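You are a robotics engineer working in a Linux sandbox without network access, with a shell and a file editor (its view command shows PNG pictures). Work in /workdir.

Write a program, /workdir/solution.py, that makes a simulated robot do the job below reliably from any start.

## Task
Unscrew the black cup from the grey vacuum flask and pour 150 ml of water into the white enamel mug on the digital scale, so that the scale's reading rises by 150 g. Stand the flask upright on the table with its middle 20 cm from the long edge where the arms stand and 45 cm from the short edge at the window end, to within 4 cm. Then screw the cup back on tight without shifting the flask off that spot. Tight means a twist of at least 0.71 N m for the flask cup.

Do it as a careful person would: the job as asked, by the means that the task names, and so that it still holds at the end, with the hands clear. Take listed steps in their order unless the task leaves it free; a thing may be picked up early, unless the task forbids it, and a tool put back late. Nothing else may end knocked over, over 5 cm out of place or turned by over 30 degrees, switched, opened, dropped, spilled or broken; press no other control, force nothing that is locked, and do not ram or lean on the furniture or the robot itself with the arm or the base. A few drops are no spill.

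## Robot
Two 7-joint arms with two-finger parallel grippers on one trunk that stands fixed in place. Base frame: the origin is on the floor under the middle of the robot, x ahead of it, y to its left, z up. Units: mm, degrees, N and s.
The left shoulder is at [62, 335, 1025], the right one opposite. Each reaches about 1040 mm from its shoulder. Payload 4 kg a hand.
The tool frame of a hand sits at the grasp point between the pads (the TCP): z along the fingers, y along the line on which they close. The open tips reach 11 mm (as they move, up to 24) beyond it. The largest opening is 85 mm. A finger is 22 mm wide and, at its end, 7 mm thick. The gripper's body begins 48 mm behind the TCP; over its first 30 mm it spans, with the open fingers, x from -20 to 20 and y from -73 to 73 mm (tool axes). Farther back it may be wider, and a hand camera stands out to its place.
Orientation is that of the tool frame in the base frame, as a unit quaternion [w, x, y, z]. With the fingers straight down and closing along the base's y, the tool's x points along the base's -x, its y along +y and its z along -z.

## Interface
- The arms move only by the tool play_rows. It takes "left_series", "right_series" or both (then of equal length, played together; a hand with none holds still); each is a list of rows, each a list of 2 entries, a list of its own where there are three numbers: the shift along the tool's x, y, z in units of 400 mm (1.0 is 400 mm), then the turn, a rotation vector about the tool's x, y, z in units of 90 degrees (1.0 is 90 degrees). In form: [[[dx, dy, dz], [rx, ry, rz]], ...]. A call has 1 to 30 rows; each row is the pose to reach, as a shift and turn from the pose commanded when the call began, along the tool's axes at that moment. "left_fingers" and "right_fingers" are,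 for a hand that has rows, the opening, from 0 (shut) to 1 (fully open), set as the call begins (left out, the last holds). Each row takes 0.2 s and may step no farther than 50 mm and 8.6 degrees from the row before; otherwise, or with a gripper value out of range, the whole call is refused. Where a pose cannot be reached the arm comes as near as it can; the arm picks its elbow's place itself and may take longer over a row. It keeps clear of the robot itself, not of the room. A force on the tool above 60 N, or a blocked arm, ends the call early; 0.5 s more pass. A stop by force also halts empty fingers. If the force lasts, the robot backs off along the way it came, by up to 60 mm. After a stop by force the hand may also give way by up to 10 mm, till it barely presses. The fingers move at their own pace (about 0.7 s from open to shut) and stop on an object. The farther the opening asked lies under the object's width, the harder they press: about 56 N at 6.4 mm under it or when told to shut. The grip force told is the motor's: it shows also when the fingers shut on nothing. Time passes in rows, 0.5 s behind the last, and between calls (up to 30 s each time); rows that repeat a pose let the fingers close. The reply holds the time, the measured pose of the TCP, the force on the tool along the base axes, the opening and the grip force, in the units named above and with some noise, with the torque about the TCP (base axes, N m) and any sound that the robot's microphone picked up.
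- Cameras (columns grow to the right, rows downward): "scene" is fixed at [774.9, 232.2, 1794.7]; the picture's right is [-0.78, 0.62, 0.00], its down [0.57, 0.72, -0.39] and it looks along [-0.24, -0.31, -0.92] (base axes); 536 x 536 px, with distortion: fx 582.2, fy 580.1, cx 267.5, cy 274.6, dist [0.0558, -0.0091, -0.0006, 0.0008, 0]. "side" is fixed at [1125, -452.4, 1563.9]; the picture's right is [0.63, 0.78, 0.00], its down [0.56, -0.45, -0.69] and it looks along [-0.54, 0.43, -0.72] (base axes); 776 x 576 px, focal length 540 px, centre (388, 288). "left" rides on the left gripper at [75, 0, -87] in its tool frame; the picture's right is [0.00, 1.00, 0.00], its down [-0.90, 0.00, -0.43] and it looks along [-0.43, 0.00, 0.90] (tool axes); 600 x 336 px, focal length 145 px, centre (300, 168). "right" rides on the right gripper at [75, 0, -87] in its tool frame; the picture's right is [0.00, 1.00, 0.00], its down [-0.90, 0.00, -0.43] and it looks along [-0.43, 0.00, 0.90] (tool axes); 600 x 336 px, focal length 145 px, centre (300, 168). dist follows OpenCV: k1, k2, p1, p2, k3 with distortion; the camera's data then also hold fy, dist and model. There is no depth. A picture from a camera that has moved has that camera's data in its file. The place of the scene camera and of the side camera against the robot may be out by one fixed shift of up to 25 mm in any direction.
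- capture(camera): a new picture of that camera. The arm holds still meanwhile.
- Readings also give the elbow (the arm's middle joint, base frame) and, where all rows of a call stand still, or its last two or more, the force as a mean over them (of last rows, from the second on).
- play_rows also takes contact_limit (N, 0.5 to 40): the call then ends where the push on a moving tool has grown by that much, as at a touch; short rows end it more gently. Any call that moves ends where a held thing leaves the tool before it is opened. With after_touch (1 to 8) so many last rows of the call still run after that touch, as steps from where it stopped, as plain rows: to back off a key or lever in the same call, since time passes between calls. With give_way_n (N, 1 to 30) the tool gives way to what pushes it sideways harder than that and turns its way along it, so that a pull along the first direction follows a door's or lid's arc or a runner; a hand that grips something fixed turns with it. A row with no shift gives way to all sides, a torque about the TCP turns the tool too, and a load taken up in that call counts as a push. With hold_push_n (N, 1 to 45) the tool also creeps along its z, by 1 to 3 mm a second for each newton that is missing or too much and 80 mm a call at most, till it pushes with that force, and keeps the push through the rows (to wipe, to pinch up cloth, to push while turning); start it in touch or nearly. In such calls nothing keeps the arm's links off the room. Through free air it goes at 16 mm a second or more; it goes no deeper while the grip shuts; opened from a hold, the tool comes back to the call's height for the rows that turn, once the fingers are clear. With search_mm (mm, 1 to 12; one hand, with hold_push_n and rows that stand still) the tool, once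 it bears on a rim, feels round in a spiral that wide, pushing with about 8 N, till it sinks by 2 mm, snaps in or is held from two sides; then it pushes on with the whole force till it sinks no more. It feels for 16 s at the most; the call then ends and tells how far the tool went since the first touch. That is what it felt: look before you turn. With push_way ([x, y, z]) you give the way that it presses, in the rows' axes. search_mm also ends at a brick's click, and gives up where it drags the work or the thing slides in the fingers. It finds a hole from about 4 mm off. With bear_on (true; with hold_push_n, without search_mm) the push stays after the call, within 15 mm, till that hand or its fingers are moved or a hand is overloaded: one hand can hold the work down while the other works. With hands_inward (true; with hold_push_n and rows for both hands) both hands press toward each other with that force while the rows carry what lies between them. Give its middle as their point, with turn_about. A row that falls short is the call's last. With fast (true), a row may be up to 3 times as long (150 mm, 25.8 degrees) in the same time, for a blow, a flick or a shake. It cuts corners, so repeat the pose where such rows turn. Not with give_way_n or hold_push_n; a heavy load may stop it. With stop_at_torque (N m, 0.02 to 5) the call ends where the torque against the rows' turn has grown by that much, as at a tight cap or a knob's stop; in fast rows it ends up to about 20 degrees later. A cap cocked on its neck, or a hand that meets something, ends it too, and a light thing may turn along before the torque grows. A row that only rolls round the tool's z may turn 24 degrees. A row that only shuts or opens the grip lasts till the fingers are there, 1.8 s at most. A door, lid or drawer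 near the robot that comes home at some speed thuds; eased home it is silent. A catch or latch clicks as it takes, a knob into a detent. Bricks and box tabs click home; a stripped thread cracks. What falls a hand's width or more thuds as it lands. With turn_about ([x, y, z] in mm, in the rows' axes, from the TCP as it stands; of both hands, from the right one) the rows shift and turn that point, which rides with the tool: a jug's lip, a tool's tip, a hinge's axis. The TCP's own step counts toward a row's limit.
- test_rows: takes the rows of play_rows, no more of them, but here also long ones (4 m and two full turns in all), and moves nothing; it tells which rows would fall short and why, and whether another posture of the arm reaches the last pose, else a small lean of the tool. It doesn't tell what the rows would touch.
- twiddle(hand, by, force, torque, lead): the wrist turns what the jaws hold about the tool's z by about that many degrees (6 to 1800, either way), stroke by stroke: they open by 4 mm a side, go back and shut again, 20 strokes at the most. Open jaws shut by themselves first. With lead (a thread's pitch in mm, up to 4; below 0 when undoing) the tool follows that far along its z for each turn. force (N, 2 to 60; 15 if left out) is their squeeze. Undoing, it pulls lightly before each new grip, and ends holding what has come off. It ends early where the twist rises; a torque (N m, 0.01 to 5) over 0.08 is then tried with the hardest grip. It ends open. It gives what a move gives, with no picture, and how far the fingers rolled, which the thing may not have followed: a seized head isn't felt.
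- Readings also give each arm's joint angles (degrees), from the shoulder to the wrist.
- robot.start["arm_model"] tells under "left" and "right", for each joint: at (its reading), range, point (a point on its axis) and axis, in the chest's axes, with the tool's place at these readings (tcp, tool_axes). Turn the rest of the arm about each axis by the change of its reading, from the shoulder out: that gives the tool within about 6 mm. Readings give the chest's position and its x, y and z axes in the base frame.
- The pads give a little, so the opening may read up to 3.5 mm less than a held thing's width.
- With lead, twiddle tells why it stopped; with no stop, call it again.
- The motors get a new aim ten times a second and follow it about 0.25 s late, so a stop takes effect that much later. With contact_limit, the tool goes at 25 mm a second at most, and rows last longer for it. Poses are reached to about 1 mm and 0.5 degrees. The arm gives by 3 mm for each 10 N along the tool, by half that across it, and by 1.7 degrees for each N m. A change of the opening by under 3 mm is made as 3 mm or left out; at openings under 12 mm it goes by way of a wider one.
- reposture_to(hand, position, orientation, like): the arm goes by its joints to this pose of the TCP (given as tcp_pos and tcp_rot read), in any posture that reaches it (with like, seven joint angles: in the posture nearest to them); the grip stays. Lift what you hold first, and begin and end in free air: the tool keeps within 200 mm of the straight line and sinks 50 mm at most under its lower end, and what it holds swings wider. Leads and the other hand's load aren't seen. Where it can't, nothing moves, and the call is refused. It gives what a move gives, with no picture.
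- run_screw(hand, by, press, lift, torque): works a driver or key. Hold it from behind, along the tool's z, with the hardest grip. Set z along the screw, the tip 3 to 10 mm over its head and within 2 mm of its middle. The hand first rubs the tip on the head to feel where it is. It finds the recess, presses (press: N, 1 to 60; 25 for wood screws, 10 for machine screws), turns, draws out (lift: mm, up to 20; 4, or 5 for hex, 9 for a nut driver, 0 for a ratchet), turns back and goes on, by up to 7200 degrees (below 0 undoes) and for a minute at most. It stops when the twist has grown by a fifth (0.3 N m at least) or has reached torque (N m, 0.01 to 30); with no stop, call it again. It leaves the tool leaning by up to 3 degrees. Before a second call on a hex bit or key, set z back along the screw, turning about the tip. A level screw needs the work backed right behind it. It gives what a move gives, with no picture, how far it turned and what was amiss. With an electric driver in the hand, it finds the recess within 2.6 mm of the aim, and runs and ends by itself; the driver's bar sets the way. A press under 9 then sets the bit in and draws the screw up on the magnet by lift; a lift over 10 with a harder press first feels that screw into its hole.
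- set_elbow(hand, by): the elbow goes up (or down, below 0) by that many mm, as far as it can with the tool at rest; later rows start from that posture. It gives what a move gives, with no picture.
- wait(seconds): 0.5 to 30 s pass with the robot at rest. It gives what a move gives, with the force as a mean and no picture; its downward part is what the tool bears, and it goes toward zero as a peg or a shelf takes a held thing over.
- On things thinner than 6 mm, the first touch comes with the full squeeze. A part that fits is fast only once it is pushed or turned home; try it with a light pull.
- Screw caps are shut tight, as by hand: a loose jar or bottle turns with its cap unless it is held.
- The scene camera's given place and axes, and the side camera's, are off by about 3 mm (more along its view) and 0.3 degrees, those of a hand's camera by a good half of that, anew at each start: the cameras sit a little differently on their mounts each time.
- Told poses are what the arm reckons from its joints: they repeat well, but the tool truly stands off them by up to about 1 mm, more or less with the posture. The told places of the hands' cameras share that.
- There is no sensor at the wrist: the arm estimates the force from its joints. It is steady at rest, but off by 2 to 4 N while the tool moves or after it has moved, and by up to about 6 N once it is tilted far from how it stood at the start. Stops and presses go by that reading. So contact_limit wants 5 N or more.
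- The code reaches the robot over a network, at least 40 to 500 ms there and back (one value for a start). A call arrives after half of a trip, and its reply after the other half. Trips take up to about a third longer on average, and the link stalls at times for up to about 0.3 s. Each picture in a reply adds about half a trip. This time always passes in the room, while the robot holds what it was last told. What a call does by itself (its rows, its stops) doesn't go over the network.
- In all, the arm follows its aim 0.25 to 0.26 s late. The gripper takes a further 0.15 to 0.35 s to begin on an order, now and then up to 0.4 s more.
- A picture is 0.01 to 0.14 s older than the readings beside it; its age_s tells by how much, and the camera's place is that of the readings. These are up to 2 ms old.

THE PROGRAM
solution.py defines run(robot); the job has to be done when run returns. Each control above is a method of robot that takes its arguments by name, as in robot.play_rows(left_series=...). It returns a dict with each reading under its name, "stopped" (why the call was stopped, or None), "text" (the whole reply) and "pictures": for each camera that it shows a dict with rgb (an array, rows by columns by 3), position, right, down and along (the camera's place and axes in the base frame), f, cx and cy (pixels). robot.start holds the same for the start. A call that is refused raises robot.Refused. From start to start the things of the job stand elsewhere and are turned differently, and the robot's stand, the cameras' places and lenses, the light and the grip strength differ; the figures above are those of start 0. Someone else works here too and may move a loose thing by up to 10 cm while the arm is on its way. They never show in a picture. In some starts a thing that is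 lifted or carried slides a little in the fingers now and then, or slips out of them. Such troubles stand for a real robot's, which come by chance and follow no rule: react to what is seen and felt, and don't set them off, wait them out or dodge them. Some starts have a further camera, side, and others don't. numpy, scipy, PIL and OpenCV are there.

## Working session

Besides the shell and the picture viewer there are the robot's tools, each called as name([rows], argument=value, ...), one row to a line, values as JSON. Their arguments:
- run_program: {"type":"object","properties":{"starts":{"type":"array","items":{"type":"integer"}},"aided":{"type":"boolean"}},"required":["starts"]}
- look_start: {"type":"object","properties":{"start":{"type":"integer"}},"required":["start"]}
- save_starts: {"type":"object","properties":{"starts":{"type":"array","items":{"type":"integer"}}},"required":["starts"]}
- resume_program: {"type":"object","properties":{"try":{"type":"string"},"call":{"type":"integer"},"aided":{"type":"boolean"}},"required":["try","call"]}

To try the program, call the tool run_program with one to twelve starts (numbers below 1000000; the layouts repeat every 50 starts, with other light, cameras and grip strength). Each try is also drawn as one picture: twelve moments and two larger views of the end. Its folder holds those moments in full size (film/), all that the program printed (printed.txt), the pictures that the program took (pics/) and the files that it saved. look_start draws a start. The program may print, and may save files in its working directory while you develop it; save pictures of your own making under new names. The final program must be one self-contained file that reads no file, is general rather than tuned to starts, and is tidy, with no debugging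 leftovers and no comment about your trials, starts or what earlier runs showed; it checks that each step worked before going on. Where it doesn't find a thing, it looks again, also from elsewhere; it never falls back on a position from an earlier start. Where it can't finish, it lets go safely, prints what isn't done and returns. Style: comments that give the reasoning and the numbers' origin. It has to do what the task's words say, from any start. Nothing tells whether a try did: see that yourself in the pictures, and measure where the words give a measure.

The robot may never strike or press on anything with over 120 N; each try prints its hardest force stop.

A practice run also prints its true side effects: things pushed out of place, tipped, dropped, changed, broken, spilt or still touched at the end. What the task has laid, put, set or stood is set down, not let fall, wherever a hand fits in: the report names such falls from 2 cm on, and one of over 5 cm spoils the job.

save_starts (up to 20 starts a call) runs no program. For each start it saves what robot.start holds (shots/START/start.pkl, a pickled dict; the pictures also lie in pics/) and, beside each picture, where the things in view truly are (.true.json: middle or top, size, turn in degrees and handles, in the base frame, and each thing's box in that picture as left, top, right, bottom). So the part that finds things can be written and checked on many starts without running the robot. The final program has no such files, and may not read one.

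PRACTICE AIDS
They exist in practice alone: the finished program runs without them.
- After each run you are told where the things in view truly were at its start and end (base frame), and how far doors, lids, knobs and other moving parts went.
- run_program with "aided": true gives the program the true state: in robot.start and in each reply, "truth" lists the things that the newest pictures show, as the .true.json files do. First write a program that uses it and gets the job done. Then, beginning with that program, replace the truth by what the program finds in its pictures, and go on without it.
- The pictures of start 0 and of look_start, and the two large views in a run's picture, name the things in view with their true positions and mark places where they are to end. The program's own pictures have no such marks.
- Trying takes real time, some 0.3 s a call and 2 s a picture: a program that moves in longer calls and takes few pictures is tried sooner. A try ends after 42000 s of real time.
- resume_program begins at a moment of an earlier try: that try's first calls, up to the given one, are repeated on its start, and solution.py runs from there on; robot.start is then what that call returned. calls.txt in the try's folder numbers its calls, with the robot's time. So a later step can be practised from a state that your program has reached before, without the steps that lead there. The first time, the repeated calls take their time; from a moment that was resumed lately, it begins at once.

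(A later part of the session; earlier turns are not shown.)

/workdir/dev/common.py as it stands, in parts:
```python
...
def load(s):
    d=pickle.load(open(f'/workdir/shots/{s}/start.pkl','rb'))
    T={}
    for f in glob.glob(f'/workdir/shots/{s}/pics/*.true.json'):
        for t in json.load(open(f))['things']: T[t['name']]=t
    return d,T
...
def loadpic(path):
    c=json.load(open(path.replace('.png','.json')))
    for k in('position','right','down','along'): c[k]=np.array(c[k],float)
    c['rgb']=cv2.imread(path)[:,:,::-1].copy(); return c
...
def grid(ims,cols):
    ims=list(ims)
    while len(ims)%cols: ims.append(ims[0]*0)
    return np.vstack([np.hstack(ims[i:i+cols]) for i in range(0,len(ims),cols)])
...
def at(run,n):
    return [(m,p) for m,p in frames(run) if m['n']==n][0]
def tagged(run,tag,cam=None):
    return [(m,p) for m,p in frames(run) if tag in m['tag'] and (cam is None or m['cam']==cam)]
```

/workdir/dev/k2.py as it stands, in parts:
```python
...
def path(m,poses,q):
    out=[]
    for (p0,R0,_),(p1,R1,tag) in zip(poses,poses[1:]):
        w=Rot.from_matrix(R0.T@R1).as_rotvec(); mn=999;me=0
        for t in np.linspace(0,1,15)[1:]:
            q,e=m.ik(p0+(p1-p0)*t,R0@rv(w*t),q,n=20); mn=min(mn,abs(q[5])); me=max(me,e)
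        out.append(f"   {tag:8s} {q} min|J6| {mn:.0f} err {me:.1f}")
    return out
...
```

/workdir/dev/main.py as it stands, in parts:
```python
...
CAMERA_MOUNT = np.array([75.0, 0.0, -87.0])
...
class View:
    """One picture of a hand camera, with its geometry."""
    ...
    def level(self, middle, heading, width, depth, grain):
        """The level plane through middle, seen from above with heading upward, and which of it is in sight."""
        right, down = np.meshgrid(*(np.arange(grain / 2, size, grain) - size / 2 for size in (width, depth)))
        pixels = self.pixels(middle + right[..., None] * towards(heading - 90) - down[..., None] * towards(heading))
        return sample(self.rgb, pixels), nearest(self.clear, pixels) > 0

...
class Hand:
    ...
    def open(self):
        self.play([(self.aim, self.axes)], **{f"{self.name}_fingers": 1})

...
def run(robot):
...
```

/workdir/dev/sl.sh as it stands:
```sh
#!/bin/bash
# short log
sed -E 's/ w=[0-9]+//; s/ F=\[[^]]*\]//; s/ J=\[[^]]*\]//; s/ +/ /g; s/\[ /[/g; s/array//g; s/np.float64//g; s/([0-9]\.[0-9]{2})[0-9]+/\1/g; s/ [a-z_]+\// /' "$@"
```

run_program(starts=[0,2,3,4,6,7,9,12,14,17], aided=true)

```text
start 0: the program ran to its end; ended at 377 s after 235 calls; force stops 0; side effects: none; picture: runs/013_start0/film.png
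truly, at the start (base frame, mm): vacuum flask middle [651.0, -82.0, 876.0], turned 178.0 degrees; enamel mug middle [818.0, 55.0, 808.0], turned -90.0 degrees; work table front top [760.0, -50.0, 750.0], turned -90.0 degrees; flask cup middle [651.0, -82.0, 982.0], turned 178.0 degrees
truly, at the end (base frame, mm): vacuum flask middle [785.0, -100.0, 876.0], turned 122.0 degrees; enamel mug middle [818.0, 55.0, 808.0], turned -90.0 degrees; work table front top [760.0, -50.0, 750.0], turned -90.0 degrees; flask cup middle [785.0, -100.0, 982.0], turned 121.0 degrees; marker pen middle [675.0, -370.0, 759.0], turned -70.0 degrees; digital scale tare button middle [714.0, 15.0, 769.0], slid to -0.0 (shut 0.0, open 2.0); rag middle [839.0, -380.0, 751.0], its own corners [[786.0, -307.0, 751.0], [795.0, -456.0, 751.0], [799.0, -459.0, 753.0], [786.0, -310.0, 753.0]], 53% lying open; digital scale middle [800.0, 70.0, 759.0], turned -90.0 degrees; pick-up magnet middle [710.0, -480.0, 785.0], turned -90.0 degrees; counting tub middle [1000.0, -250.0, 775.0], turned -87.0 degrees; heaped strip middle [932.0, 223.0, 755.0], turned 1.0 degrees; heaped strip middle [928.0, 235.0, 756.0], turned -38.0 degrees; reject tub middle [1000.0, -435.0, 775.0], turned -94.0 degrees; heaped strip middle [935.0, 232.0, 751.0], turned -60.0 degrees; heaped strip middle [931.0, 242.0, 755.0], turned -48.0 degrees; heaped strip middle [940.0, 234.0, 753.0], turned -38.0 degrees
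truly, parts that move: digital scale tare button slides from 0 (shut) to 2 (open) mm: -0 at the start, -0 to -0 on the way, -0 at the end
The scale's reading rose by 150 g.
All done.

start 2: the program ran to its end; ended at 297 s after 191 calls; force stops 0; side effects: none; picture: runs/013_start2/film.png
truly, at the start (base frame, mm): vacuum flask middle [814.0, -278.0, 876.0], turned 41.0 degrees; enamel mug middle [868.0, 5.0, 808.0], turned -90.0 degrees; work table front top [810.0, -100.0, 750.0], turned -90.0 degrees; digital scale tare button middle [764.0, -35.0, 769.0], slid to -0.0 (shut 0.0, open 2.0)
truly, at the end (base frame, mm): vacuum flask middle [848.0, -150.0, 876.0], turned -1.0 degrees; enamel mug middle [868.0, 5.0, 808.0], turned -90.0 degrees; work table front top [810.0, -100.0, 750.0], turned -90.0 degrees; flask cup middle [848.0, -150.0, 986.0], turned -12.0 degrees; marker pen middle [725.0, -420.0, 759.0], turned -70.0 degrees; digital scale tare button middle [764.0, -35.0, 769.0], slid to -0.0 (shut 0.0, open 2.0); rag middle [889.0, -430.0, 751.0], its own corners [[836.0, -357.0, 751.0], [845.0, -506.0, 751.0], [849.0, -509.0, 753.0], [836.0, -360.0, 753.0]], 53% lying open; digital scale middle [850.0, 20.0, 759.0], turned -90.0 degrees; pick-up magnet middle [760.0, -530.0, 785.0], turned -90.0 degrees; counting tub middle [1050.0, -300.0, 775.0], turned -87.0 degrees; heaped strip middle [982.0, 173.0, 755.0], turned 1.0 degrees; heaped strip middle [978.0, 185.0, 756.0], turned -38.0 degrees; heaped strip middle [985.0, 182.0, 751.0], turned -60.0 degrees; reject tub middle [1050.0, -485.0, 775.0], turned -94.0 degrees; heaped strip middle [981.0, 192.0, 755.0], turned -48.0 degrees; heaped strip middle [990.0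, 184.0, 753.0], turned -38.0 degrees
truly, parts that move: digital scale tare button slides from 0 (shut) to 2 (open) mm: -0 at the start, -0 to -0 on the way, -0 at the end
The scale's reading rose by 150 g.
Could not screw the cup on tight: 490.9 is not a number from -400 to 400
Not done: screw the cup on tight

start 3: the program ran to its end; ended at 443 s after 224 calls; force stops 0; side effects: none; picture: runs/013_start3/film.png
truly, at the start (base frame, mm): vacuum flask middle [713.0, -160.0, 876.0], turned 133.0 degrees; enamel mug middle [868.0, 55.0, 808.0], turned -90.0 degrees; work table front top [810.0, -50.0, 750.0], turned -90.0 degrees; flask cup middle [713.0, -160.0, 982.0], turned 133.0 degrees
truly, at the end (base frame, mm): vacuum flask middle [831.0, -102.0, 876.0], turned 91.0 degrees; enamel mug middle [868.0, 55.0, 808.0], turned -90.0 degrees; work table front top [810.0, -50.0, 750.0], turned -90.0 degrees; flask cup middle [831.0, -102.0, 982.0], turned 74.0 degrees; marker pen middle [725.0, -370.0, 759.0], turned -70.0 degrees; digital scale tare button middle [764.0, 15.0, 769.0], slid to -0.0 (shut 0.0, open 2.0); rag middle [889.0, -380.0, 751.0], its own corners [[836.0, -307.0, 751.0], [845.0, -456.0, 751.0], [849.0, -459.0, 753.0], [836.0, -310.0, 753.0]], 53% lying open; pick-up magnet middle [760.0, -480.0, 785.0], turned -90.0 degrees; digital scale middle [850.0, 70.0, 759.0], turned -90.0 degrees; counting tub middle [1050.0, -250.0, 775.0], turned -87.0 degrees; reject tub middle [1050.0, -435.0, 775.0], turned -94.0 degrees
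truly, parts that move: digital scale tare button slides from 0 (shut) to 2 (open) mm: -0 at the start, -0 to -0 on the way, -0 at the end
The scale's reading rose by 150 g.
All done.

start 4: the program ran to its end; ended at 349 s after 168 calls; force stops 0; side effects: flask/cap on the floor; picture: runs/013_start4/film.png
truly, at the start (base frame, mm): vacuum flask middle [788.0, -190.0, 876.0], turned 10.0 degrees; enamel mug middle [918.0, 5.0, 808.0], turned -90.0 degrees; work table front top [860.0, -100.0, 750.0], turned -90.0 degrees
truly, at the end (base frame, mm): vacuum flask middle [892.0, -149.0, 876.0], turned -26.0 degrees; enamel mug middle [918.0, 5.0, 808.0], turned -90.0 degrees; work table front top [860.0, -100.0, 750.0], turned -90.0 degrees; digital scale tare button middle [814.0, -35.0, 769.0], slid to -0.0 (shut 0.0, open 2.0); digital scale middle [900.0, 20.0, 759.0], turned -90.0 degrees; marker pen middle [775.0, -420.0, 759.0], turned -70.0 degrees; rag middle [939.0, -430.0, 751.0], its own corners [[886.0, -357.0, 751.0], [895.0, -506.0, 751.0], [899.0, -509.0, 753.0], [886.0, -360.0, 753.0]], 53% lying open; counting tub middle [1100.0, -300.0, 775.0], turned -87.0 degrees; pick-up magnet middle [810.0, -530.0, 785.0], turned -90.0 degrees
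truly, parts that move: digital scale tare button slides from 0 (shut) to 2 (open) mm: -0 at the start, -0 to -0 on the way, -0 at the end
The scale's reading rose by 150 g.
Could not stand the flask on its spot: 502.0 is not a number from -400 to 400
Not done: stand the flask on its spot; screw the cup on tight

start 6: the program ran to its end; ended at 289 s after 176 calls; force stops 0; side effects: none; picture: runs/013_start6/film.png
truly, at the start (base frame, mm): vacuum flask middle [739.0, -291.0, 876.0], turned 95.0 degrees; enamel mug middle [918.0, 5.0, 808.0], turned -90.0 degrees; work table front top [860.0, -100.0, 750.0], turned -90.0 degrees; flask cup middle [739.0, -291.0, 982.0], turned 95.0 degrees
truly, at the end (base frame, mm): vacuum flask middle [877.0, -150.0, 876.0], turned 51.0 degrees; enamel mug middle [918.0, 5.0, 808.0], turned -90.0 degrees; work table front top [860.0, -100.0, 750.0], turned -90.0 degrees; flask cup middle [734.0, -34.0, 783.0], turned -176.0 degrees; digital scale tare button middle [814.0, -35.0, 769.0], slid to -0.0 (shut 0.0, open 2.0); digital scale middle [900.0, 20.0, 759.0], turned -90.0 degrees; marker pen middle [775.0, -420.0, 759.0], turned -70.0 degrees; rag middle [939.0, -430.0, 751.0], its own corners [[886.0, -357.0, 751.0], [895.0, -506.0, 751.0], [899.0, -509.0, 753.0], [886.0, -360.0, 753.0]], 53% lying open; pick-up magnet middle [810.0, -530.0, 785.0], turned -90.0 degrees; counting tub middle [1100.0, -300.0, 775.0], turned -87.0 degrees
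truly, parts that move: digital scale tare button slides from 0 (shut) to 2 (open) mm: -0 at the start, -0 to -0 on the way, -0 at the end
The scale's reading rose by 150 g.
Could not stand the flask on its spot: 493.20000000000005 is not a number from -400 to 400
Not done: stand the flask on its spot; screw the cup on tight

start 7: the program ran to its end; ended at 346 s after 212 calls; force stops 0; side effects: none; picture: runs/013_start7/film.png
truly, at the start (base frame, mm): vacuum flask middle [909.0, -118.0, 876.0], turned 14.0 degrees; enamel mug middle [868.0, 55.0, 808.0], turned -90.0 degrees; work table front top [810.0, -50.0, 750.0], turned -90.0 degrees
truly, at the end (base frame, mm): vacuum flask middle [850.0, -102.0, 876.0], turned -1.0 degrees; enamel mug middle [868.0, 55.0, 808.0], turned -90.0 degrees; work table front top [810.0, -50.0, 750.0], turned -90.0 degrees; flask cup middle [850.0, -102.0, 986.0], turned 43.0 degrees; marker pen middle [725.0, -370.0, 759.0], turned -70.0 degrees; digital scale tare button middle [764.0, 15.0, 769.0], slid to -0.0 (shut 0.0, open 2.0); rag middle [889.0, -380.0, 751.0], its own corners [[836.0, -307.0, 751.0], [845.0, -456.0, 751.0], [849.0, -459.0, 753.0], [836.0, -310.0, 753.0]], 53% lying open; digital scale middle [850.0, 70.0, 759.0], turned -90.0 degrees; pick-up magnet middle [760.0, -480.0, 785.0], turned -90.0 degrees; counting tub middle [1050.0, -250.0, 775.0], turned -87.0 degrees; reject tub middle [1050.0, -435.0, 775.0], turned -94.0 degrees; heaped strip middle [982.0, 223.0, 755.0], turned 1.0 degrees; heaped strip middle [978.0, 235.0, 756.0], turned -38.0 degrees; heaped strip middle [985.0, 232.0, 751.0], turned -60.0 degrees; heaped strip middle [981.0, 242.0, 755.0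], turned -48.0 degrees; heaped strip middle [990.0, 234.0, 753.0], turned -38.0 degrees
truly, parts that move: digital scale tare button slides from 0 (shut) to 2 (open) mm: -0 at the start, -0 to -0 on the way, -0 at the end
The scale's reading rose by 150 g.
Could not screw the cup on tight: 469.0 is not a number from -400 to 400
Not done: screw the cup on tight

start 9: the program ran to its end; ended at 273 s after 189 calls; force stops 0; side effects: none; picture: runs/013_start9/film.png
truly, at the start (base frame, mm): vacuum flask middle [889.0, -236.0, 876.0], turned 91.0 degrees; enamel mug middle [868.0, 5.0, 808.0], turned -90.0 degrees; work table front top [810.0, -100.0, 750.0], turned -90.0 degrees
truly, at the end (base frame, mm): vacuum flask middle [850.0, -150.0, 876.0], turned 59.0 degrees; enamel mug middle [868.0, 5.0, 808.0], turned -90.0 degrees; work table front top [810.0, -100.0, 750.0], turned -90.0 degrees; flask cup middle [850.0, -150.0, 986.0], turned 48.0 degrees; marker pen middle [725.0, -420.0, 759.0], turned -70.0 degrees; digital scale tare button middle [764.0, -35.0, 769.0], slid to -0.0 (shut 0.0, open 2.0); rag middle [889.0, -430.0, 751.0], its own corners [[836.0, -357.0, 751.0], [845.0, -506.0, 751.0], [849.0, -509.0, 753.0], [836.0, -360.0, 753.0]], 53% lying open; digital scale middle [850.0, 20.0, 759.0], turned -90.0 degrees; pick-up magnet middle [760.0, -530.0, 785.0], turned -90.0 degrees; counting tub middle [1050.0, -300.0, 775.0], turned -87.0 degrees; heaped strip middle [982.0, 173.0, 755.0], turned 1.0 degrees; heaped strip middle [978.0, 185.0, 756.0], turned -38.0 degrees; reject tub middle [1050.0, -485.0, 775.0], turned -94.0 degrees; heaped strip middle [985.0, 182.0, 751.0], turned -60.0 degrees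; heaped strip middle [981.0, 192.0, 755.0], turned -48.0 degrees; heaped strip middle [990.0, 184.0, 753.0], turned -38.0 degrees
truly, parts that move: digital scale tare button slides from 0 (shut) to 2 (open) mm: -0 at the start, -0 to -0 on the way, -0 at the end
The scale's reading rose by 150 g.
Could not screw the cup on tight: 477.1 is not a number from -400 to 400
Not done: screw the cup on tight

start 12: the program ran to its end; ended at 338 s after 195 calls; force stops 0; side effects: none; picture: runs/013_start12/film.png
truly, at the start (base frame, mm): vacuum flask middle [980.0, -124.0, 876.0], turned 6.0 degrees; enamel mug middle [918.0, 55.0, 808.0], turned -90.0 degrees; work table front top [860.0, -50.0, 750.0], turned -90.0 degrees
truly, at the end (base frame, mm): vacuum flask middle [898.0, -103.0, 876.0], turned -26.0 degrees; enamel mug middle [918.0, 55.0, 808.0], turned -90.0 degrees; work table front top [860.0, -50.0, 750.0], turned -90.0 degrees; flask cup middle [898.0, -103.0, 986.0], turned 17.0 degrees; marker pen middle [775.0, -370.0, 759.0], turned -70.0 degrees; digital scale tare button middle [814.0, 15.0, 769.0], slid to -0.0 (shut 0.0, open 2.0); rag middle [939.0, -380.0, 751.0], its own corners [[886.0, -307.0, 751.0], [895.0, -456.0, 751.0], [899.0, -459.0, 753.0], [886.0, -310.0, 753.0]], 53% lying open; digital scale middle [900.0, 70.0, 759.0], turned -90.0 degrees; pick-up magnet middle [810.0, -480.0, 785.0], turned -90.0 degrees; counting tub middle [1100.0, -250.0, 775.0], turned -87.0 degrees; reject tub middle [1100.0, -435.0, 775.0], turned -94.0 degrees; heaped strip middle [1032.0, 223.0, 755.0], turned 1.0 degrees; heaped strip middle [1028.0, 235.0, 756.0], turned -38.0 degrees; heaped strip middle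 [1035.0, 232.0, 751.0], turned -60.0 degrees; heaped strip middle [1031.0, 242.0, 755.0], turned -48.0 degrees; heaped strip middle [1040.0, 234.0, 753.0], turned -38.0 degrees
truly, parts that move: digital scale tare button slides from 0 (shut) to 2 (open) mm: -0 at the start, -0 to -0 on the way, -0 at the end
The scale's reading rose by 150 g.
Could not screw the cup on tight: 499.1 is not a number from -400 to 400
Not done: screw the cup on tight

start 14: the program ran to its end; ended at 409 s after 250 calls; force stops 0; side effects: none; picture: runs/013_start14/film.png
truly, at the start (base frame, mm): vacuum flask middle [641.0, -88.0, 876.0], turned 60.0 degrees; enamel mug middle [818.0, 55.0, 808.0], turned -90.0 degrees; work table front top [760.0, -50.0, 750.0], turned -90.0 degrees; flask cup middle [641.0, -88.0, 982.0], turned 60.0 degrees
truly, at the end (base frame, mm): vacuum flask middle [787.0, -101.0, 876.0], turned 19.0 degrees; enamel mug middle [818.0, 55.0, 808.0], turned -90.0 degrees; work table front top [760.0, -50.0, 750.0], turned -90.0 degrees; flask cup middle [787.0, -101.0, 982.0], turned 14.0 degrees; marker pen middle [675.0, -370.0, 759.0], turned -70.0 degrees; digital scale tare button middle [714.0, 15.0, 769.0], slid to -0.0 (shut 0.0, open 2.0); rag middle [839.0, -380.0, 751.0], its own corners [[786.0, -307.0, 751.0], [795.0, -456.0, 751.0], [799.0, -459.0, 753.0], [786.0, -310.0, 753.0]], 53% lying open; digital scale middle [800.0, 70.0, 759.0], turned -90.0 degrees; pick-up magnet middle [710.0, -480.0, 785.0], turned -90.0 degrees; counting tub middle [1000.0, -250.0, 775.0], turned -87.0 degrees; heaped strip middle [932.0, 223.0, 755.0], turned 1.0 degrees; reject tub middle [1000.0, -435.0, 775.0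], turned -94.0 degrees; heaped strip middle [928.0, 235.0, 756.0], turned -38.0 degrees; heaped strip middle [935.0, 232.0, 751.0], turned -60.0 degrees; heaped strip middle [931.0, 242.0, 755.0], turned -48.0 degrees; heaped strip middle [940.0, 234.0, 753.0], turned -38.0 degrees
truly, parts that move: digital scale tare button slides from 0 (shut) to 2 (open) mm: -0 at the start, -0 to -0 on the way, -0 at the end
The scale's reading rose by 150 g.
All done.

start 17: the program ran to its end; ended at 281 s after 187 calls; force stops 0; side effects: none; picture: runs/013_start17/film.png
truly, at the start (base frame, mm): vacuum flask middle [790.0, -77.0, 876.0], turned -144.0 degrees; enamel mug middle [918.0, 105.0, 808.0], turned -90.0 degrees; work table front top [860.0, 0.0, 750.0], turned -90.0 degrees
truly, at the end (base frame, mm): vacuum flask middle [901.0, -52.0, 876.0], turned 179.0 degrees; enamel mug middle [918.0, 105.0, 808.0], turned -90.0 degrees; work table front top [860.0, 0.0, 750.0], turned -90.0 degrees; flask cup middle [901.0, -52.0, 986.0], turned -138.0 degrees; marker pen middle [775.0, -320.0, 759.0], turned -70.0 degrees; digital scale tare button middle [814.0, 65.0, 769.0], slid to -0.0 (shut 0.0, open 2.0); rag middle [939.0, -330.0, 751.0], its own corners [[886.0, -257.0, 751.0], [895.0, -406.0, 751.0], [899.0, -409.0, 753.0], [886.0, -260.0, 753.0]], 53% lying open; digital scale middle [900.0, 120.0, 759.0], turned -90.0 degrees; pick-up magnet middle [810.0, -430.0, 785.0], turned -90.0 degrees; counting tub middle [1100.0, -200.0, 775.0], turned -87.0 degrees; reject tub middle [1100.0, -385.0, 775.0], turned -94.0 degrees; heaped strip middle [1032.0, 273.0, 755.0], turned 1.0 degrees; heaped strip middle [1028.0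, 285.0, 756.0], turned -38.0 degrees; heaped strip middle [1035.0, 282.0, 751.0], turned -60.0 degrees; heaped strip middle [1031.0, 292.0, 755.0], turned -48.0 degrees; heaped strip middle [1040.0, 284.0, 753.0], turned -38.0 degrees
truly, parts that move: digital scale tare button slides from 0 (shut) to 2 (open) mm: -0 at the start, -0 to -0 on the way, -0 at the end
The scale's reading rose by 150 g.
Could not screw the cup on tight: 477.9 is not a number from -400 to 400
Not done: screw the cup on tight
```

```bash
cd /workdir; for r in runs/013*; do echo $r; grep -E '!!|put_cup_on cup|CUP_SLIDE' $r/log.txt | grep -v "torque grew" | grep -v set_ | dev/sl.sh | cut -c1-200; done; tail -12 runs/013_start4/log.txt | cut -c1-260 | sed -E 's/ +/ /g'
```

```text
runs/013_start0
 CUP_SLIDE -> 3.10 
 FIND177 put_cup_on cup [779.8 -88.2 1024.7] tilt=3.2 s=0.48 err=[-0.3 1.2 -2.3] truetilt=3
 FIND184 put_cup_on cup [784.3 -100.4 1027.6] tilt=0.1 s=0.49 err=[-0.8 1.6 -2.4] truetilt=0
runs/013_start12
 CUP_SLIDE -> 2.36 
 FIND177 put_cup_on cup [893. -92.4 1024.5] tilt=4.5 s=0.48 err=[0.3 -1.6 -0.7] truetilt=4
runs/013_start14
 CUP_SLIDE -> 3.28 
 FIND174 put_cup_on cup [792.4 -104.1 1030.6] tilt=3.1 s=0.39 err=[0.2 -1.7 -0.4] truetilt=3
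 FIND182 put_cup_on cup [787.4 -102.7 1023.2] tilt=2.7 s=0.42 err=[0.5 -1.4 -0.8] truetilt=3
 FIND189 put_cup_on cup [788.3 -104.3 1028.5] tilt=0.3 s=0.43 err=[1.2 -1.4 -0.5] truetilt=1
 FIND196 put_cup_on cup [787.6 -105.9 1027.7] tilt=0.5 s=0.50 err=[0.5 -1.6 -1.3] truetilt=1
runs/013_start17
 CUP_SLIDE -> 3.71 
 FIND169 put_cup_on cup [898.8 -47. 1028.5] tilt=0.8 s=0.50 err=[-0.4 -0.6 1.5] truetilt=1
runs/013_start2
 CUP_SLIDE -> 2.56 
 FIND173 put_cup_on cup [854.1 -148.9 1034.1] tilt=3.0 s=0.50 err=[1.1 -0.4 1. ] truetilt=2
runs/013_start3
 CUP_SLIDE -> 3.57 
 FIND165 put_cup_on cup [835.2 -94.7 1033.1] tilt=0.5 s=0.35 err=[0.3 -1. 0.1] truetilt=0
runs/013_start4
 CUP_SLIDE -> 3.60 
165 t=342.8 let_go L play p=[746.1 -81.7 1049.9] dp=[3.1 8.8 272.9] az=-1 Tz=0.43,0.10 o=71.8 e=1180 contact_limit=10 !! stopped in row 3 (left hand): the force on the tool changed by as much as was a
166 t=344.8 let_go L play p=[747.3 -79.6 1049.6] dp=[1.2 2.1 -0.3] az=-0 Tz=0.49,0.05 o=85.1 e=1180 left_fingers=1 !! heard: thud
167 t=349.1 let_go L play p=[617.7 -80.5 1092.5] dp=[-0.4 0. -0.3] az=-1 Tz=0.54,-0.19 o=85.1 e=1205 !! heard: thud, thud
runs/013_start6
 CUP_SLIDE -> 1.06 
173 t=284.6 let_go L play p=[720.9 -82.6 1056.2] dp=[0.4 7.9 279.2] az=-1 Tz=0.15,-0.18 o=71.7 e=1182 contact_limit=10 !! stopped in row 3 (left hand): the force on the tool changed by as much as was 
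174 t=285.8 let_go L play p=[722. -79.8 1055.1] dp=[1.1 2.8 -1.1] az=-1 Tz=0.22,-0.04 o=84.7 e=1181 left_fingers=1 !! heard: thud
runs/013_start7
 CUP_SLIDE -> 4.24 
 FIND194 put_cup_on cup [849.2 -92. 1030.5] tilt=1.1 s=0.51 err=[-1.2 1.5 2.5] truetilt=1
runs/013_start9
 CUP_SLIDE -> 1.80 
 FIND164 put_cup_on cup [853.8 -145.3 1034.4] tilt=1.0 s=0.49 err=[0. 1.2 0.4] truetilt=1
 FIND171 put_cup_on cup [850.4 -151.8 1028.1] tilt=0.2 s=0.52 err=[-0.7 1.3 1.1] truetilt=1
157 t=319.1 w=455 carry_flask/hang_over R play p=[ 898.3 -149.8 884.4] dp=[ 0.3 0.7 -0.6] az=0 F=[-2. 0.4 -2.9] Tz=0.05,0.02 o=71.8 J=[ 50 122 119 79 11 -23 -142] e=795
 FIND158 hang_over/check_hold open held [ 896.2 -149.7 767.4] tilt=1.1 s=0.70 err=[ 4.5 -0.2 -0.1] truetilt=1
 CHECK_HOLD -> True (array([-115., -0., -0.]), array([57.3, 0. , 0. ]))
159 t=322.7 w=462 stand_on_spot/stand_flask R play p=[ 897.4 -149.7 866.9] dp=[-0.6 0.8 5.9] az=-0 F=[-3.5 1.4 7.2] Tz=0.06,-0.14 o=71.8 J=[ 50 124 118 78 7 -20 -139] e=788
160 t=325.8 w=467 stand_on_spot/stand_flask R play p=[ 897.5 -149.4 866. ] dp=[-0.5 1.1 5. ] az=-0 F=[-2.7 0.4 4.7] Tz=0.06,0.10 o=85.1 J=[ 50 124 118 78 7 -20 -139] e=786 right_fingers=1
161 t=327.9 w=470 stand_on_spot R play p=[ 837.6 -150.5 860.1] dp=[-0.4 -0. -0.9] az=-0 F=[-2.6 1.5 3.7] Tz=0.05,-0.19 o=85.1 J=[ 60 123 105 91 -4 -26 -122] e=792
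162 t=330.0 w=473 stand_on_spot/sight R play p=[ 777.6 -150.3 969.6] dp=[-0.4 0.2 -0.4] az=-0 F=[-1.9 1.8 3. ] Tz=0.05,-0.24 o=85.1 J=[ 68 107 100 108 5 -40 -113] e=898
 FIND163 stand_on_spot/find_flask open [ 898.7 -149.4 750. ] tilt=0.0 s=0.56 err=[ 6.7 -0.4 0.5] truetilt=0
164 t=336.3 w=483 let_go L play p=[ 745.7 -81.5 1062.5] dp=[2.7 9. 2.5] az=-0 F=[ 1.9 5.6 -4.2] Tz=0.14,0.75 o=71.8 J=[ 82 73 83 82 -51 5 -21] e=1142
165 t=342.8 w=492 let_go L play p=[ 746.1 -81.7 1049.9] dp=[ 3.1 8.8 272.9] az=-1 F=[-0.4 -1.7 0. ] Tz=0.43,0.10 o=71.8 J=[ 80 68 72 82 61 5 -128] e=1180 contact_limit=10 !! stopped in row 3 (left hand): the force on the tool changed by as muc
166 t=344.8 w=494 let_go L play p=[ 747.3 -79.6 1049.6] dp=[ 1.2 2.1 -0.3] az=-0 F=[ 1.6 -1.1 1.5] Tz=0.49,0.05 o=85.1 J=[ 80 68 73 82 61 4 -128] e=1180 left_fingers=1 !! heard: thud
167 t=349.1 w=498 let_go L play p=[ 617.7 -80.5 1092.5] dp=[-0.4 0. -0.3] az=-1 F=[ 0.8 -2.5 0.7] Tz=0.54,-0.19 o=85.1 J=[100 64 84 98 14 5 -81] e=1205 !! heard: thud, thud
```

View /workdir/runs/013_start4/film.png

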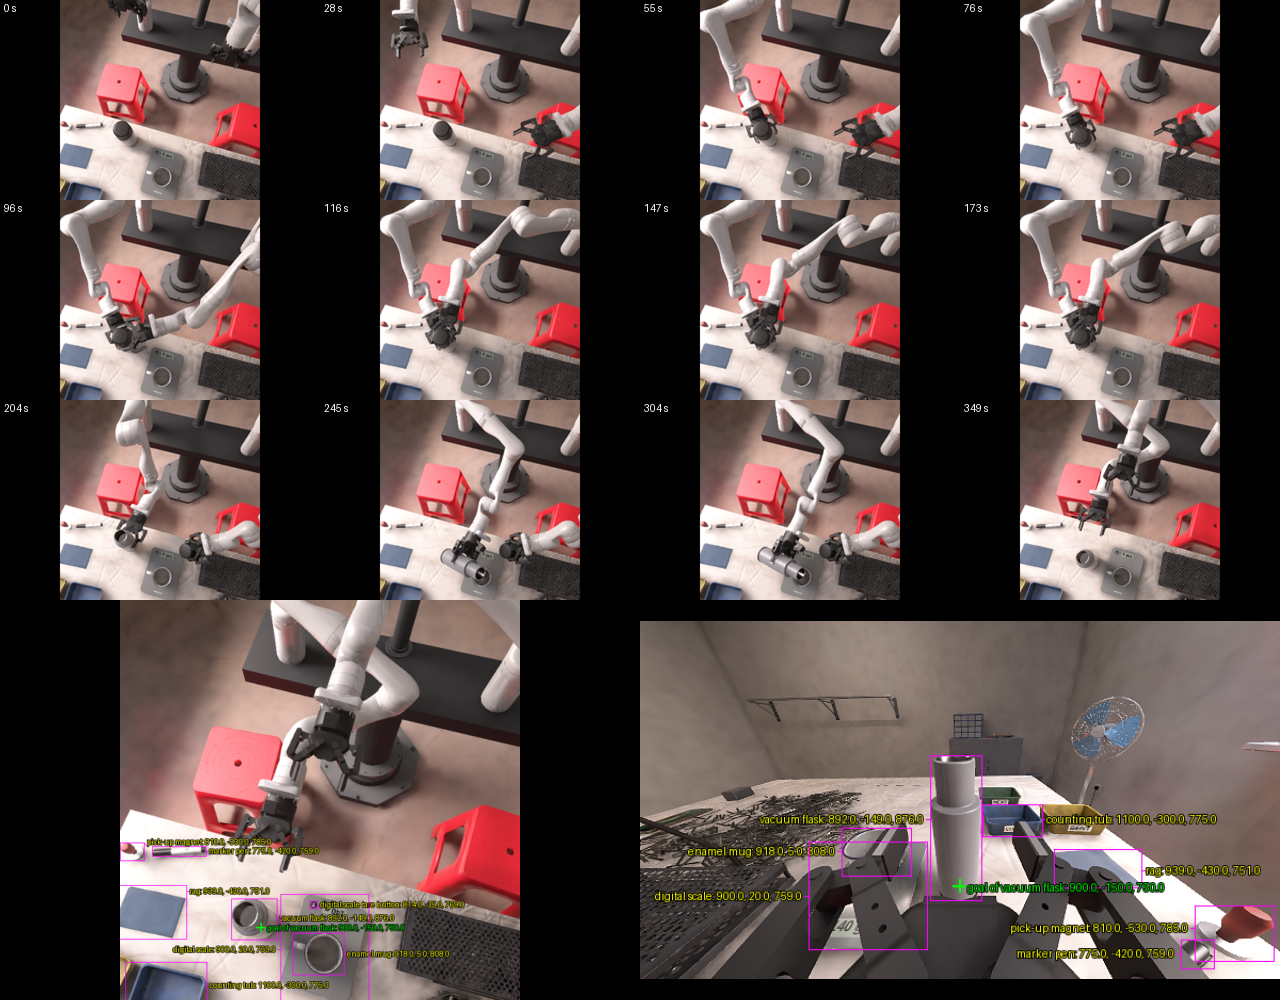

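```bash
cd /workdir; cat > dev/sj.sh <<'E'
#!/bin/bash
sed -E 's/ w=[0-9]+//; s/ F=\[[^]]*\]//; s/ Tz=\S+//; s/ o=\S+//; s/ +/ /g; s/\[ /[/g; s/array//g; s/np.float64//g; s/([0-9]\.[0-9]{2})[0-9]+/\1/g; s/ [a-z_]+\// /' "$@"
E
chmod +x dev/sj.sh; awk '/WEIGH/{c++} c>=1' runs/013_start4/log.txt | grep " R " | grep -v dose | head -22| dev/sj.sh; grep -E "put_cup_on" runs/013_start14/log.txt | grep -v sight | dev/sl.sh | cut -c1-130; for r in runs/013*; do grep FIND_TABLE $r/log.txt | tail -1 | dev/sl.sh; done
```

```text
 76 t=192.8 hang_over R play p=[820. -181.5 886.3] dp=[1.2 -0.3 1.3] az=45 J=[-26 78 -35 80 74 -50 -10] e=1118
 78 t=197.6 hang_over R play p=[819.5 -180.9 885.4] dp=[0.7 0.3 0.4] az=-10 J=[-2 80 -45 91 -13 -90 46] e=1101
 80 t=200.4 pour R repo p=[818.8 -180.6 885. ] dp= az=-10 J=[2 76 -37 91 -18 -88 38] e=1127
 81 t=202.1 pour R repo p=[818.9 -180.4 885.3] dp= az=-10 J=[8 73 -27 91 -24 -84 30] e=1153
 82 t=204.0 pour R repo p=[818.9 -180.3 885.2] dp= az=-10 J=[14 70 -16 92 -29 -81 23] e=1170
 83 t=205.8 pour R repo p=[818.9 -179.2 885.2] dp= az=-10 J=[20 69 -6 92 -33 -76 16] e=1179
 84 t=207.5 pour R repo p=[819.3 -179.2 885.5] dp= az=-10 J=[26 68 4 92 -37 -72 9] e=1181
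 85 t=209.1 pour R repo p=[819.4 -179. 885.5] dp= az=-10 J=[32 69 13 92 -40 -67 3] e=1176
 86 t=210.8 pour R repo p=[819.2 -179.2 885.2] dp= az=-10 J=[38 70 22 92 -42 -63 -3] e=1166
 87 t=213.6 pour R set_ p=[819.4 -178.8 885.8] dp= az=-10 J=[60 89 65 93 -45 -34 -41] e=1024 by=-141.09
 88 t=214.9 hang_over R play p=[819.6 -179. 885.3] dp=[0. -0.3 0.3] az=-10 J=[60 89 65 93 -45 -34 -41] e=1024
 90 t=218.5 hang_over R play p=[884.4 -154.5 884.7] dp=[0.6 -1. -0.3] az=-10 J=[56 94 71 77 -55 -22 -32] e=993
 93 t=222.0 pour R play p=[882.8 -153.3 884.2] dp=[0.3 0.4 -0.8] az=-10 J=[56 94 71 78 -56 -23 -32] e=993
 94 t=225.7 tilt_to R play p=[894.8 -86.8 877.5] dp=[0.4 -0.5 -0.7] az=-10 J=[58 111 104 66 -59 6 -10] e=867
 96 t=232.7 pour R set_ p=[894.6 -86.5 877.9] dp= az=-10 J=[59 103 87 66 68 7 -124] e=927 by=158.0 !! right hand out of reach, approached as far as the arm can: row 1
 97 t=233.9 tilt_to R play p=[894.7 -86.2 878.6] dp=[0.3 0.1 0.4] az=-10 J=[59 103 87 66 68 8 -124] e=925
 99 t=236.8 tilt_to R play p=[893.9 -86.4 878.3] dp=[-0.4 0.4 0.5] az=-10 J=[59 103 88 66 68 7 -124] e=924
101 t=239.7 tilt_to R play p=[894. -87. 877.1] dp=[-0.3 0.3 -0.3] az=-10 J=[59 103 88 66 68 7 -124] e=925
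103 t=242.5 tilt_to R play p=[894.7 -87.9 877.5] dp=[0.5 -0.1 0.5] az=-10 J=[59 103 88 66 68 7 -124] e=923
105 t=245.3 tilt_to R play p=[894.2 -88.2 877. ] dp=[0.1 0.2 0.4] az=-10 J=[59 103 88 66 68 8 -123] e=923
107 t=248.2 tilt_to R play p=[893.2 -88.5 876.1] dp=[-0.8 0.4 -0.1] az=-10 J=[59 103 88 67 69 7 -123] e=922
109 t=251.1 tilt_to R play p=[893.8 -89.8 875.3] dp=[-0.1 -0.4 -0.5] az=-10 J=[59 104 88 66 69 7 -124] e=919
170 t=256.6 put_cup_on L play p=[792.4 -104.4 1061.8] dp=[1.2 -0. -1.2] az=-60 Tz=-0.21,0.26 o=71.5 e=1278
 FIND174 put_cup_on cup [792.4 -104.1 1030.6] tilt=3.1 s=0.39 err=[0.2 -1.7 -0.4] truetilt=3
 FIND174 find_flask open [788.8 -104.9 750. ] tilt=0.0 s=0.54 err=[0.8 -2.9 0.5] truetilt=0
175 t=264.2 put_cup_on L play p=[788.4 -102.4 1041.9] dp=[1.7 1.2 -1.4] az=-60 Tz=-0.12,-0.02 o=71.5 e=1264
176 t=266.2 put_cup_on L play p=[787.7 -103.1 1024.1] dp=[1. 0.5 -1.2] az=-60 Tz=0.00,-0.01 o=71.5 e=1254
177 t=269.1 put_cup_on L play p=[788. -103.9 990. ] dp=[1.3 -0.3 7.2] az=-60 Tz=-0.24,-0.01 o=71.5 e=1234
178 t=271.7 put_cup_on L play p=[788.2 -103.4 1059.2] dp=[1.5 0.2 -1.1] az=-60 Tz=-0.33,-0.02 o=71.5 e=1272
 FIND182 put_cup_on cup [787.4 -102.7 1023.2] tilt=2.7 s=0.42 err=[0.5 -1.4 -0.8] truetilt=3
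 FIND182 find_flask open [788.1 -104.8 750. ] tilt=0.0 s=0.54 err=[1.1 -2.8 0.5] truetilt=0
183 t=281.1 put_cup_on L play p=[789.4 -107.5 1046.9] dp=[1. -0.3 -1.1] az=-60 Tz=-0.10,0.02 o=71.5 e=1271
184 t=283.1 put_cup_on L play p=[789.4 -107.4 1038.2] dp=[1. -0.2 8.2] az=-60 Tz=0.02,-0.05 o=71.5 e=1267
185 t=284.8 put_cup_on L play p=[789.8 -106.6 1064.3] dp=[1.4 0.6 -0.7] az=-60 Tz=-0.41,-0.07 o=71.5 e=1279
 FIND189 put_cup_on cup [788.3 -104.3 1028.5] tilt=0.3 s=0.43 err=[1.2 -1.4 -0.5] truetilt=1
 FIND189 find_flask open [787.9 -105. 750. ] tilt=0.0 s=0.54 err=[0.9 -3. 0.5] truetilt=0
190 t=295.9 put_cup_on L play p=[789.1 -107. 1046.9] dp=[0.9 0.7 -0.6] az=-60 Tz=-0.14,-0.29 o=71.5 e=1271
191 t=297.9 put_cup_on L play p=[788.8 -107.2 1038.1] dp=[0.6 0.5 8.6] az=-60 Tz=-0.15,-0.28 o=71.5 e=1267
192 t=300.2 put_cup_on L play p=[788.9 -107.2 1063.1] dp=[0.7 0.5 -1.4] az=-60 Tz=-0.38,-0.28 o=71.5 e=1279
 FIND196 put_cup_on cup [787.6 -105.9 1027.7] tilt=0.5 s=0.50 err=[0.5 -1.6 -1.3] truetilt=1
 FIND196 find_flask open [787.7 -105.2 750. ] tilt=0.0 s=0.52 err=[0.7 -3.2 0.5] truetilt=0
197 t=310.5 put_cup_on L play p=[789.8 -106.6 1047. ] dp=[1.4 0.7 -0.7] az=-60 Tz=-0.28,-0.12 o=71.5 e=1272
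198 t=312.6 put_cup_on L play p=[789.9 -106.6 1029. ] dp=[1.5 0.7 -0.7] az=-60 Tz=-0.10,-0.13 o=71.5 e=1263
199 t=315.4 put_cup_on L play p=[789.4 -106. 987.8] dp=[1. 1.3 0.6] az=-60 Tz=-0.06,-0.12 o=71.5 e=1242
200 t=316.6 put_cup_on L play p=[789.8 -106.9 986.3] dp=[1.4 0.4 -0.9] az=-60 Tz=-0.38,-0.13 o=85.1 e=1240 left_fingers=1
 FIND_TABLE_EDGE -> (([596. , -99.5, 750. ]), 0, (0.02)) 
 FIND_TABLE_EDGE -> (([698. , -102.5, 750. ]), 0, (0.78)) 
 FIND_TABLE_EDGE -> (([602. , -105.5, 750. ]), 0, (0.00)) 
 FIND_TABLE_EDGE -> (([701. , -51.5, 750. ]), 0, (0.77)) 
 FIND_TABLE_EDGE -> (([650. , -150.5, 750. ]), 0, (0.76)) 
 FIND_TABLE_EDGE -> (([587. , -99.5, 750. ]), 0, (0.02)) 
 FIND_TABLE_EDGE -> (([698. , -150.5, 750. ]), 0, (0.78)) 
 FIND_TABLE_EDGE -> (([701. , -150.5, 750. ]), 0, (0.24)) 
 FIND_TABLE_EDGE -> (([650. , -99.5, 750. ]), 0, (0.74)) 
 FIND_TABLE_EDGE -> (([653. , -150.5, 750. ]), 0, (0.76)) 
```

```bash
cd /workdir; cat > dev/v.py <<'E'
import sys,time; sys.path.insert(0,'dev')
from common import *; from main import *
np.set_printoptions(precision=1,suppress=True,linewidth=200)
def tool(m,h):
    q=m[h+'_tcp_rot']; return np.array(m[h+'_tcp_pos']),Rotation.from_quat([*q[1:],q[0]]).as_matrix()
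def view(m,p):
    P,R=tool(m,m['cam']); return View(loadpic(p),P+R@CAMERA_MOUNT)
def corner(run):
    T={}
    for f in glob.glob(f"shots/{int(run.split('start')[1])%50}/pics/*.true.json"):
        for t in json.load(open(f))['things']: T[t['name']]=t
    return np.array(T['work table front']['top'])+[-160,-500,0]
E
python3 - <<'E'
import sys; sys.path.insert(0,'dev')
from v import *
ims=[]
for s in (0,3,6,14):
    r=f'runs/013_start{s}'; v=view(*at(r,7)); pl,seen=v.level(corner(r)+[0,450,0],0,900,120,1)
    ims.append((np.clip(pl,0,255)*seen[...,None]).astype(np.uint8)[:,:,::-1])
S=[]
for s in (14,3,0):
    r=f'runs/013_start{s}'
    for m,p in tagged(r,'put_cup_on/sight')[:2]: S.append(cv2.resize(cv2.imread(p)[40:190,225:375],None,fx=3,fy=3,interpolation=cv2.INTER_CUBIC))
cv2.imwrite('dev/z.png',np.hstack([np.vstack(ims+[np.zeros((870,900,3),np.uint8)])[:, :], grid(S,2)]))
E
```

```text
(no output)
```

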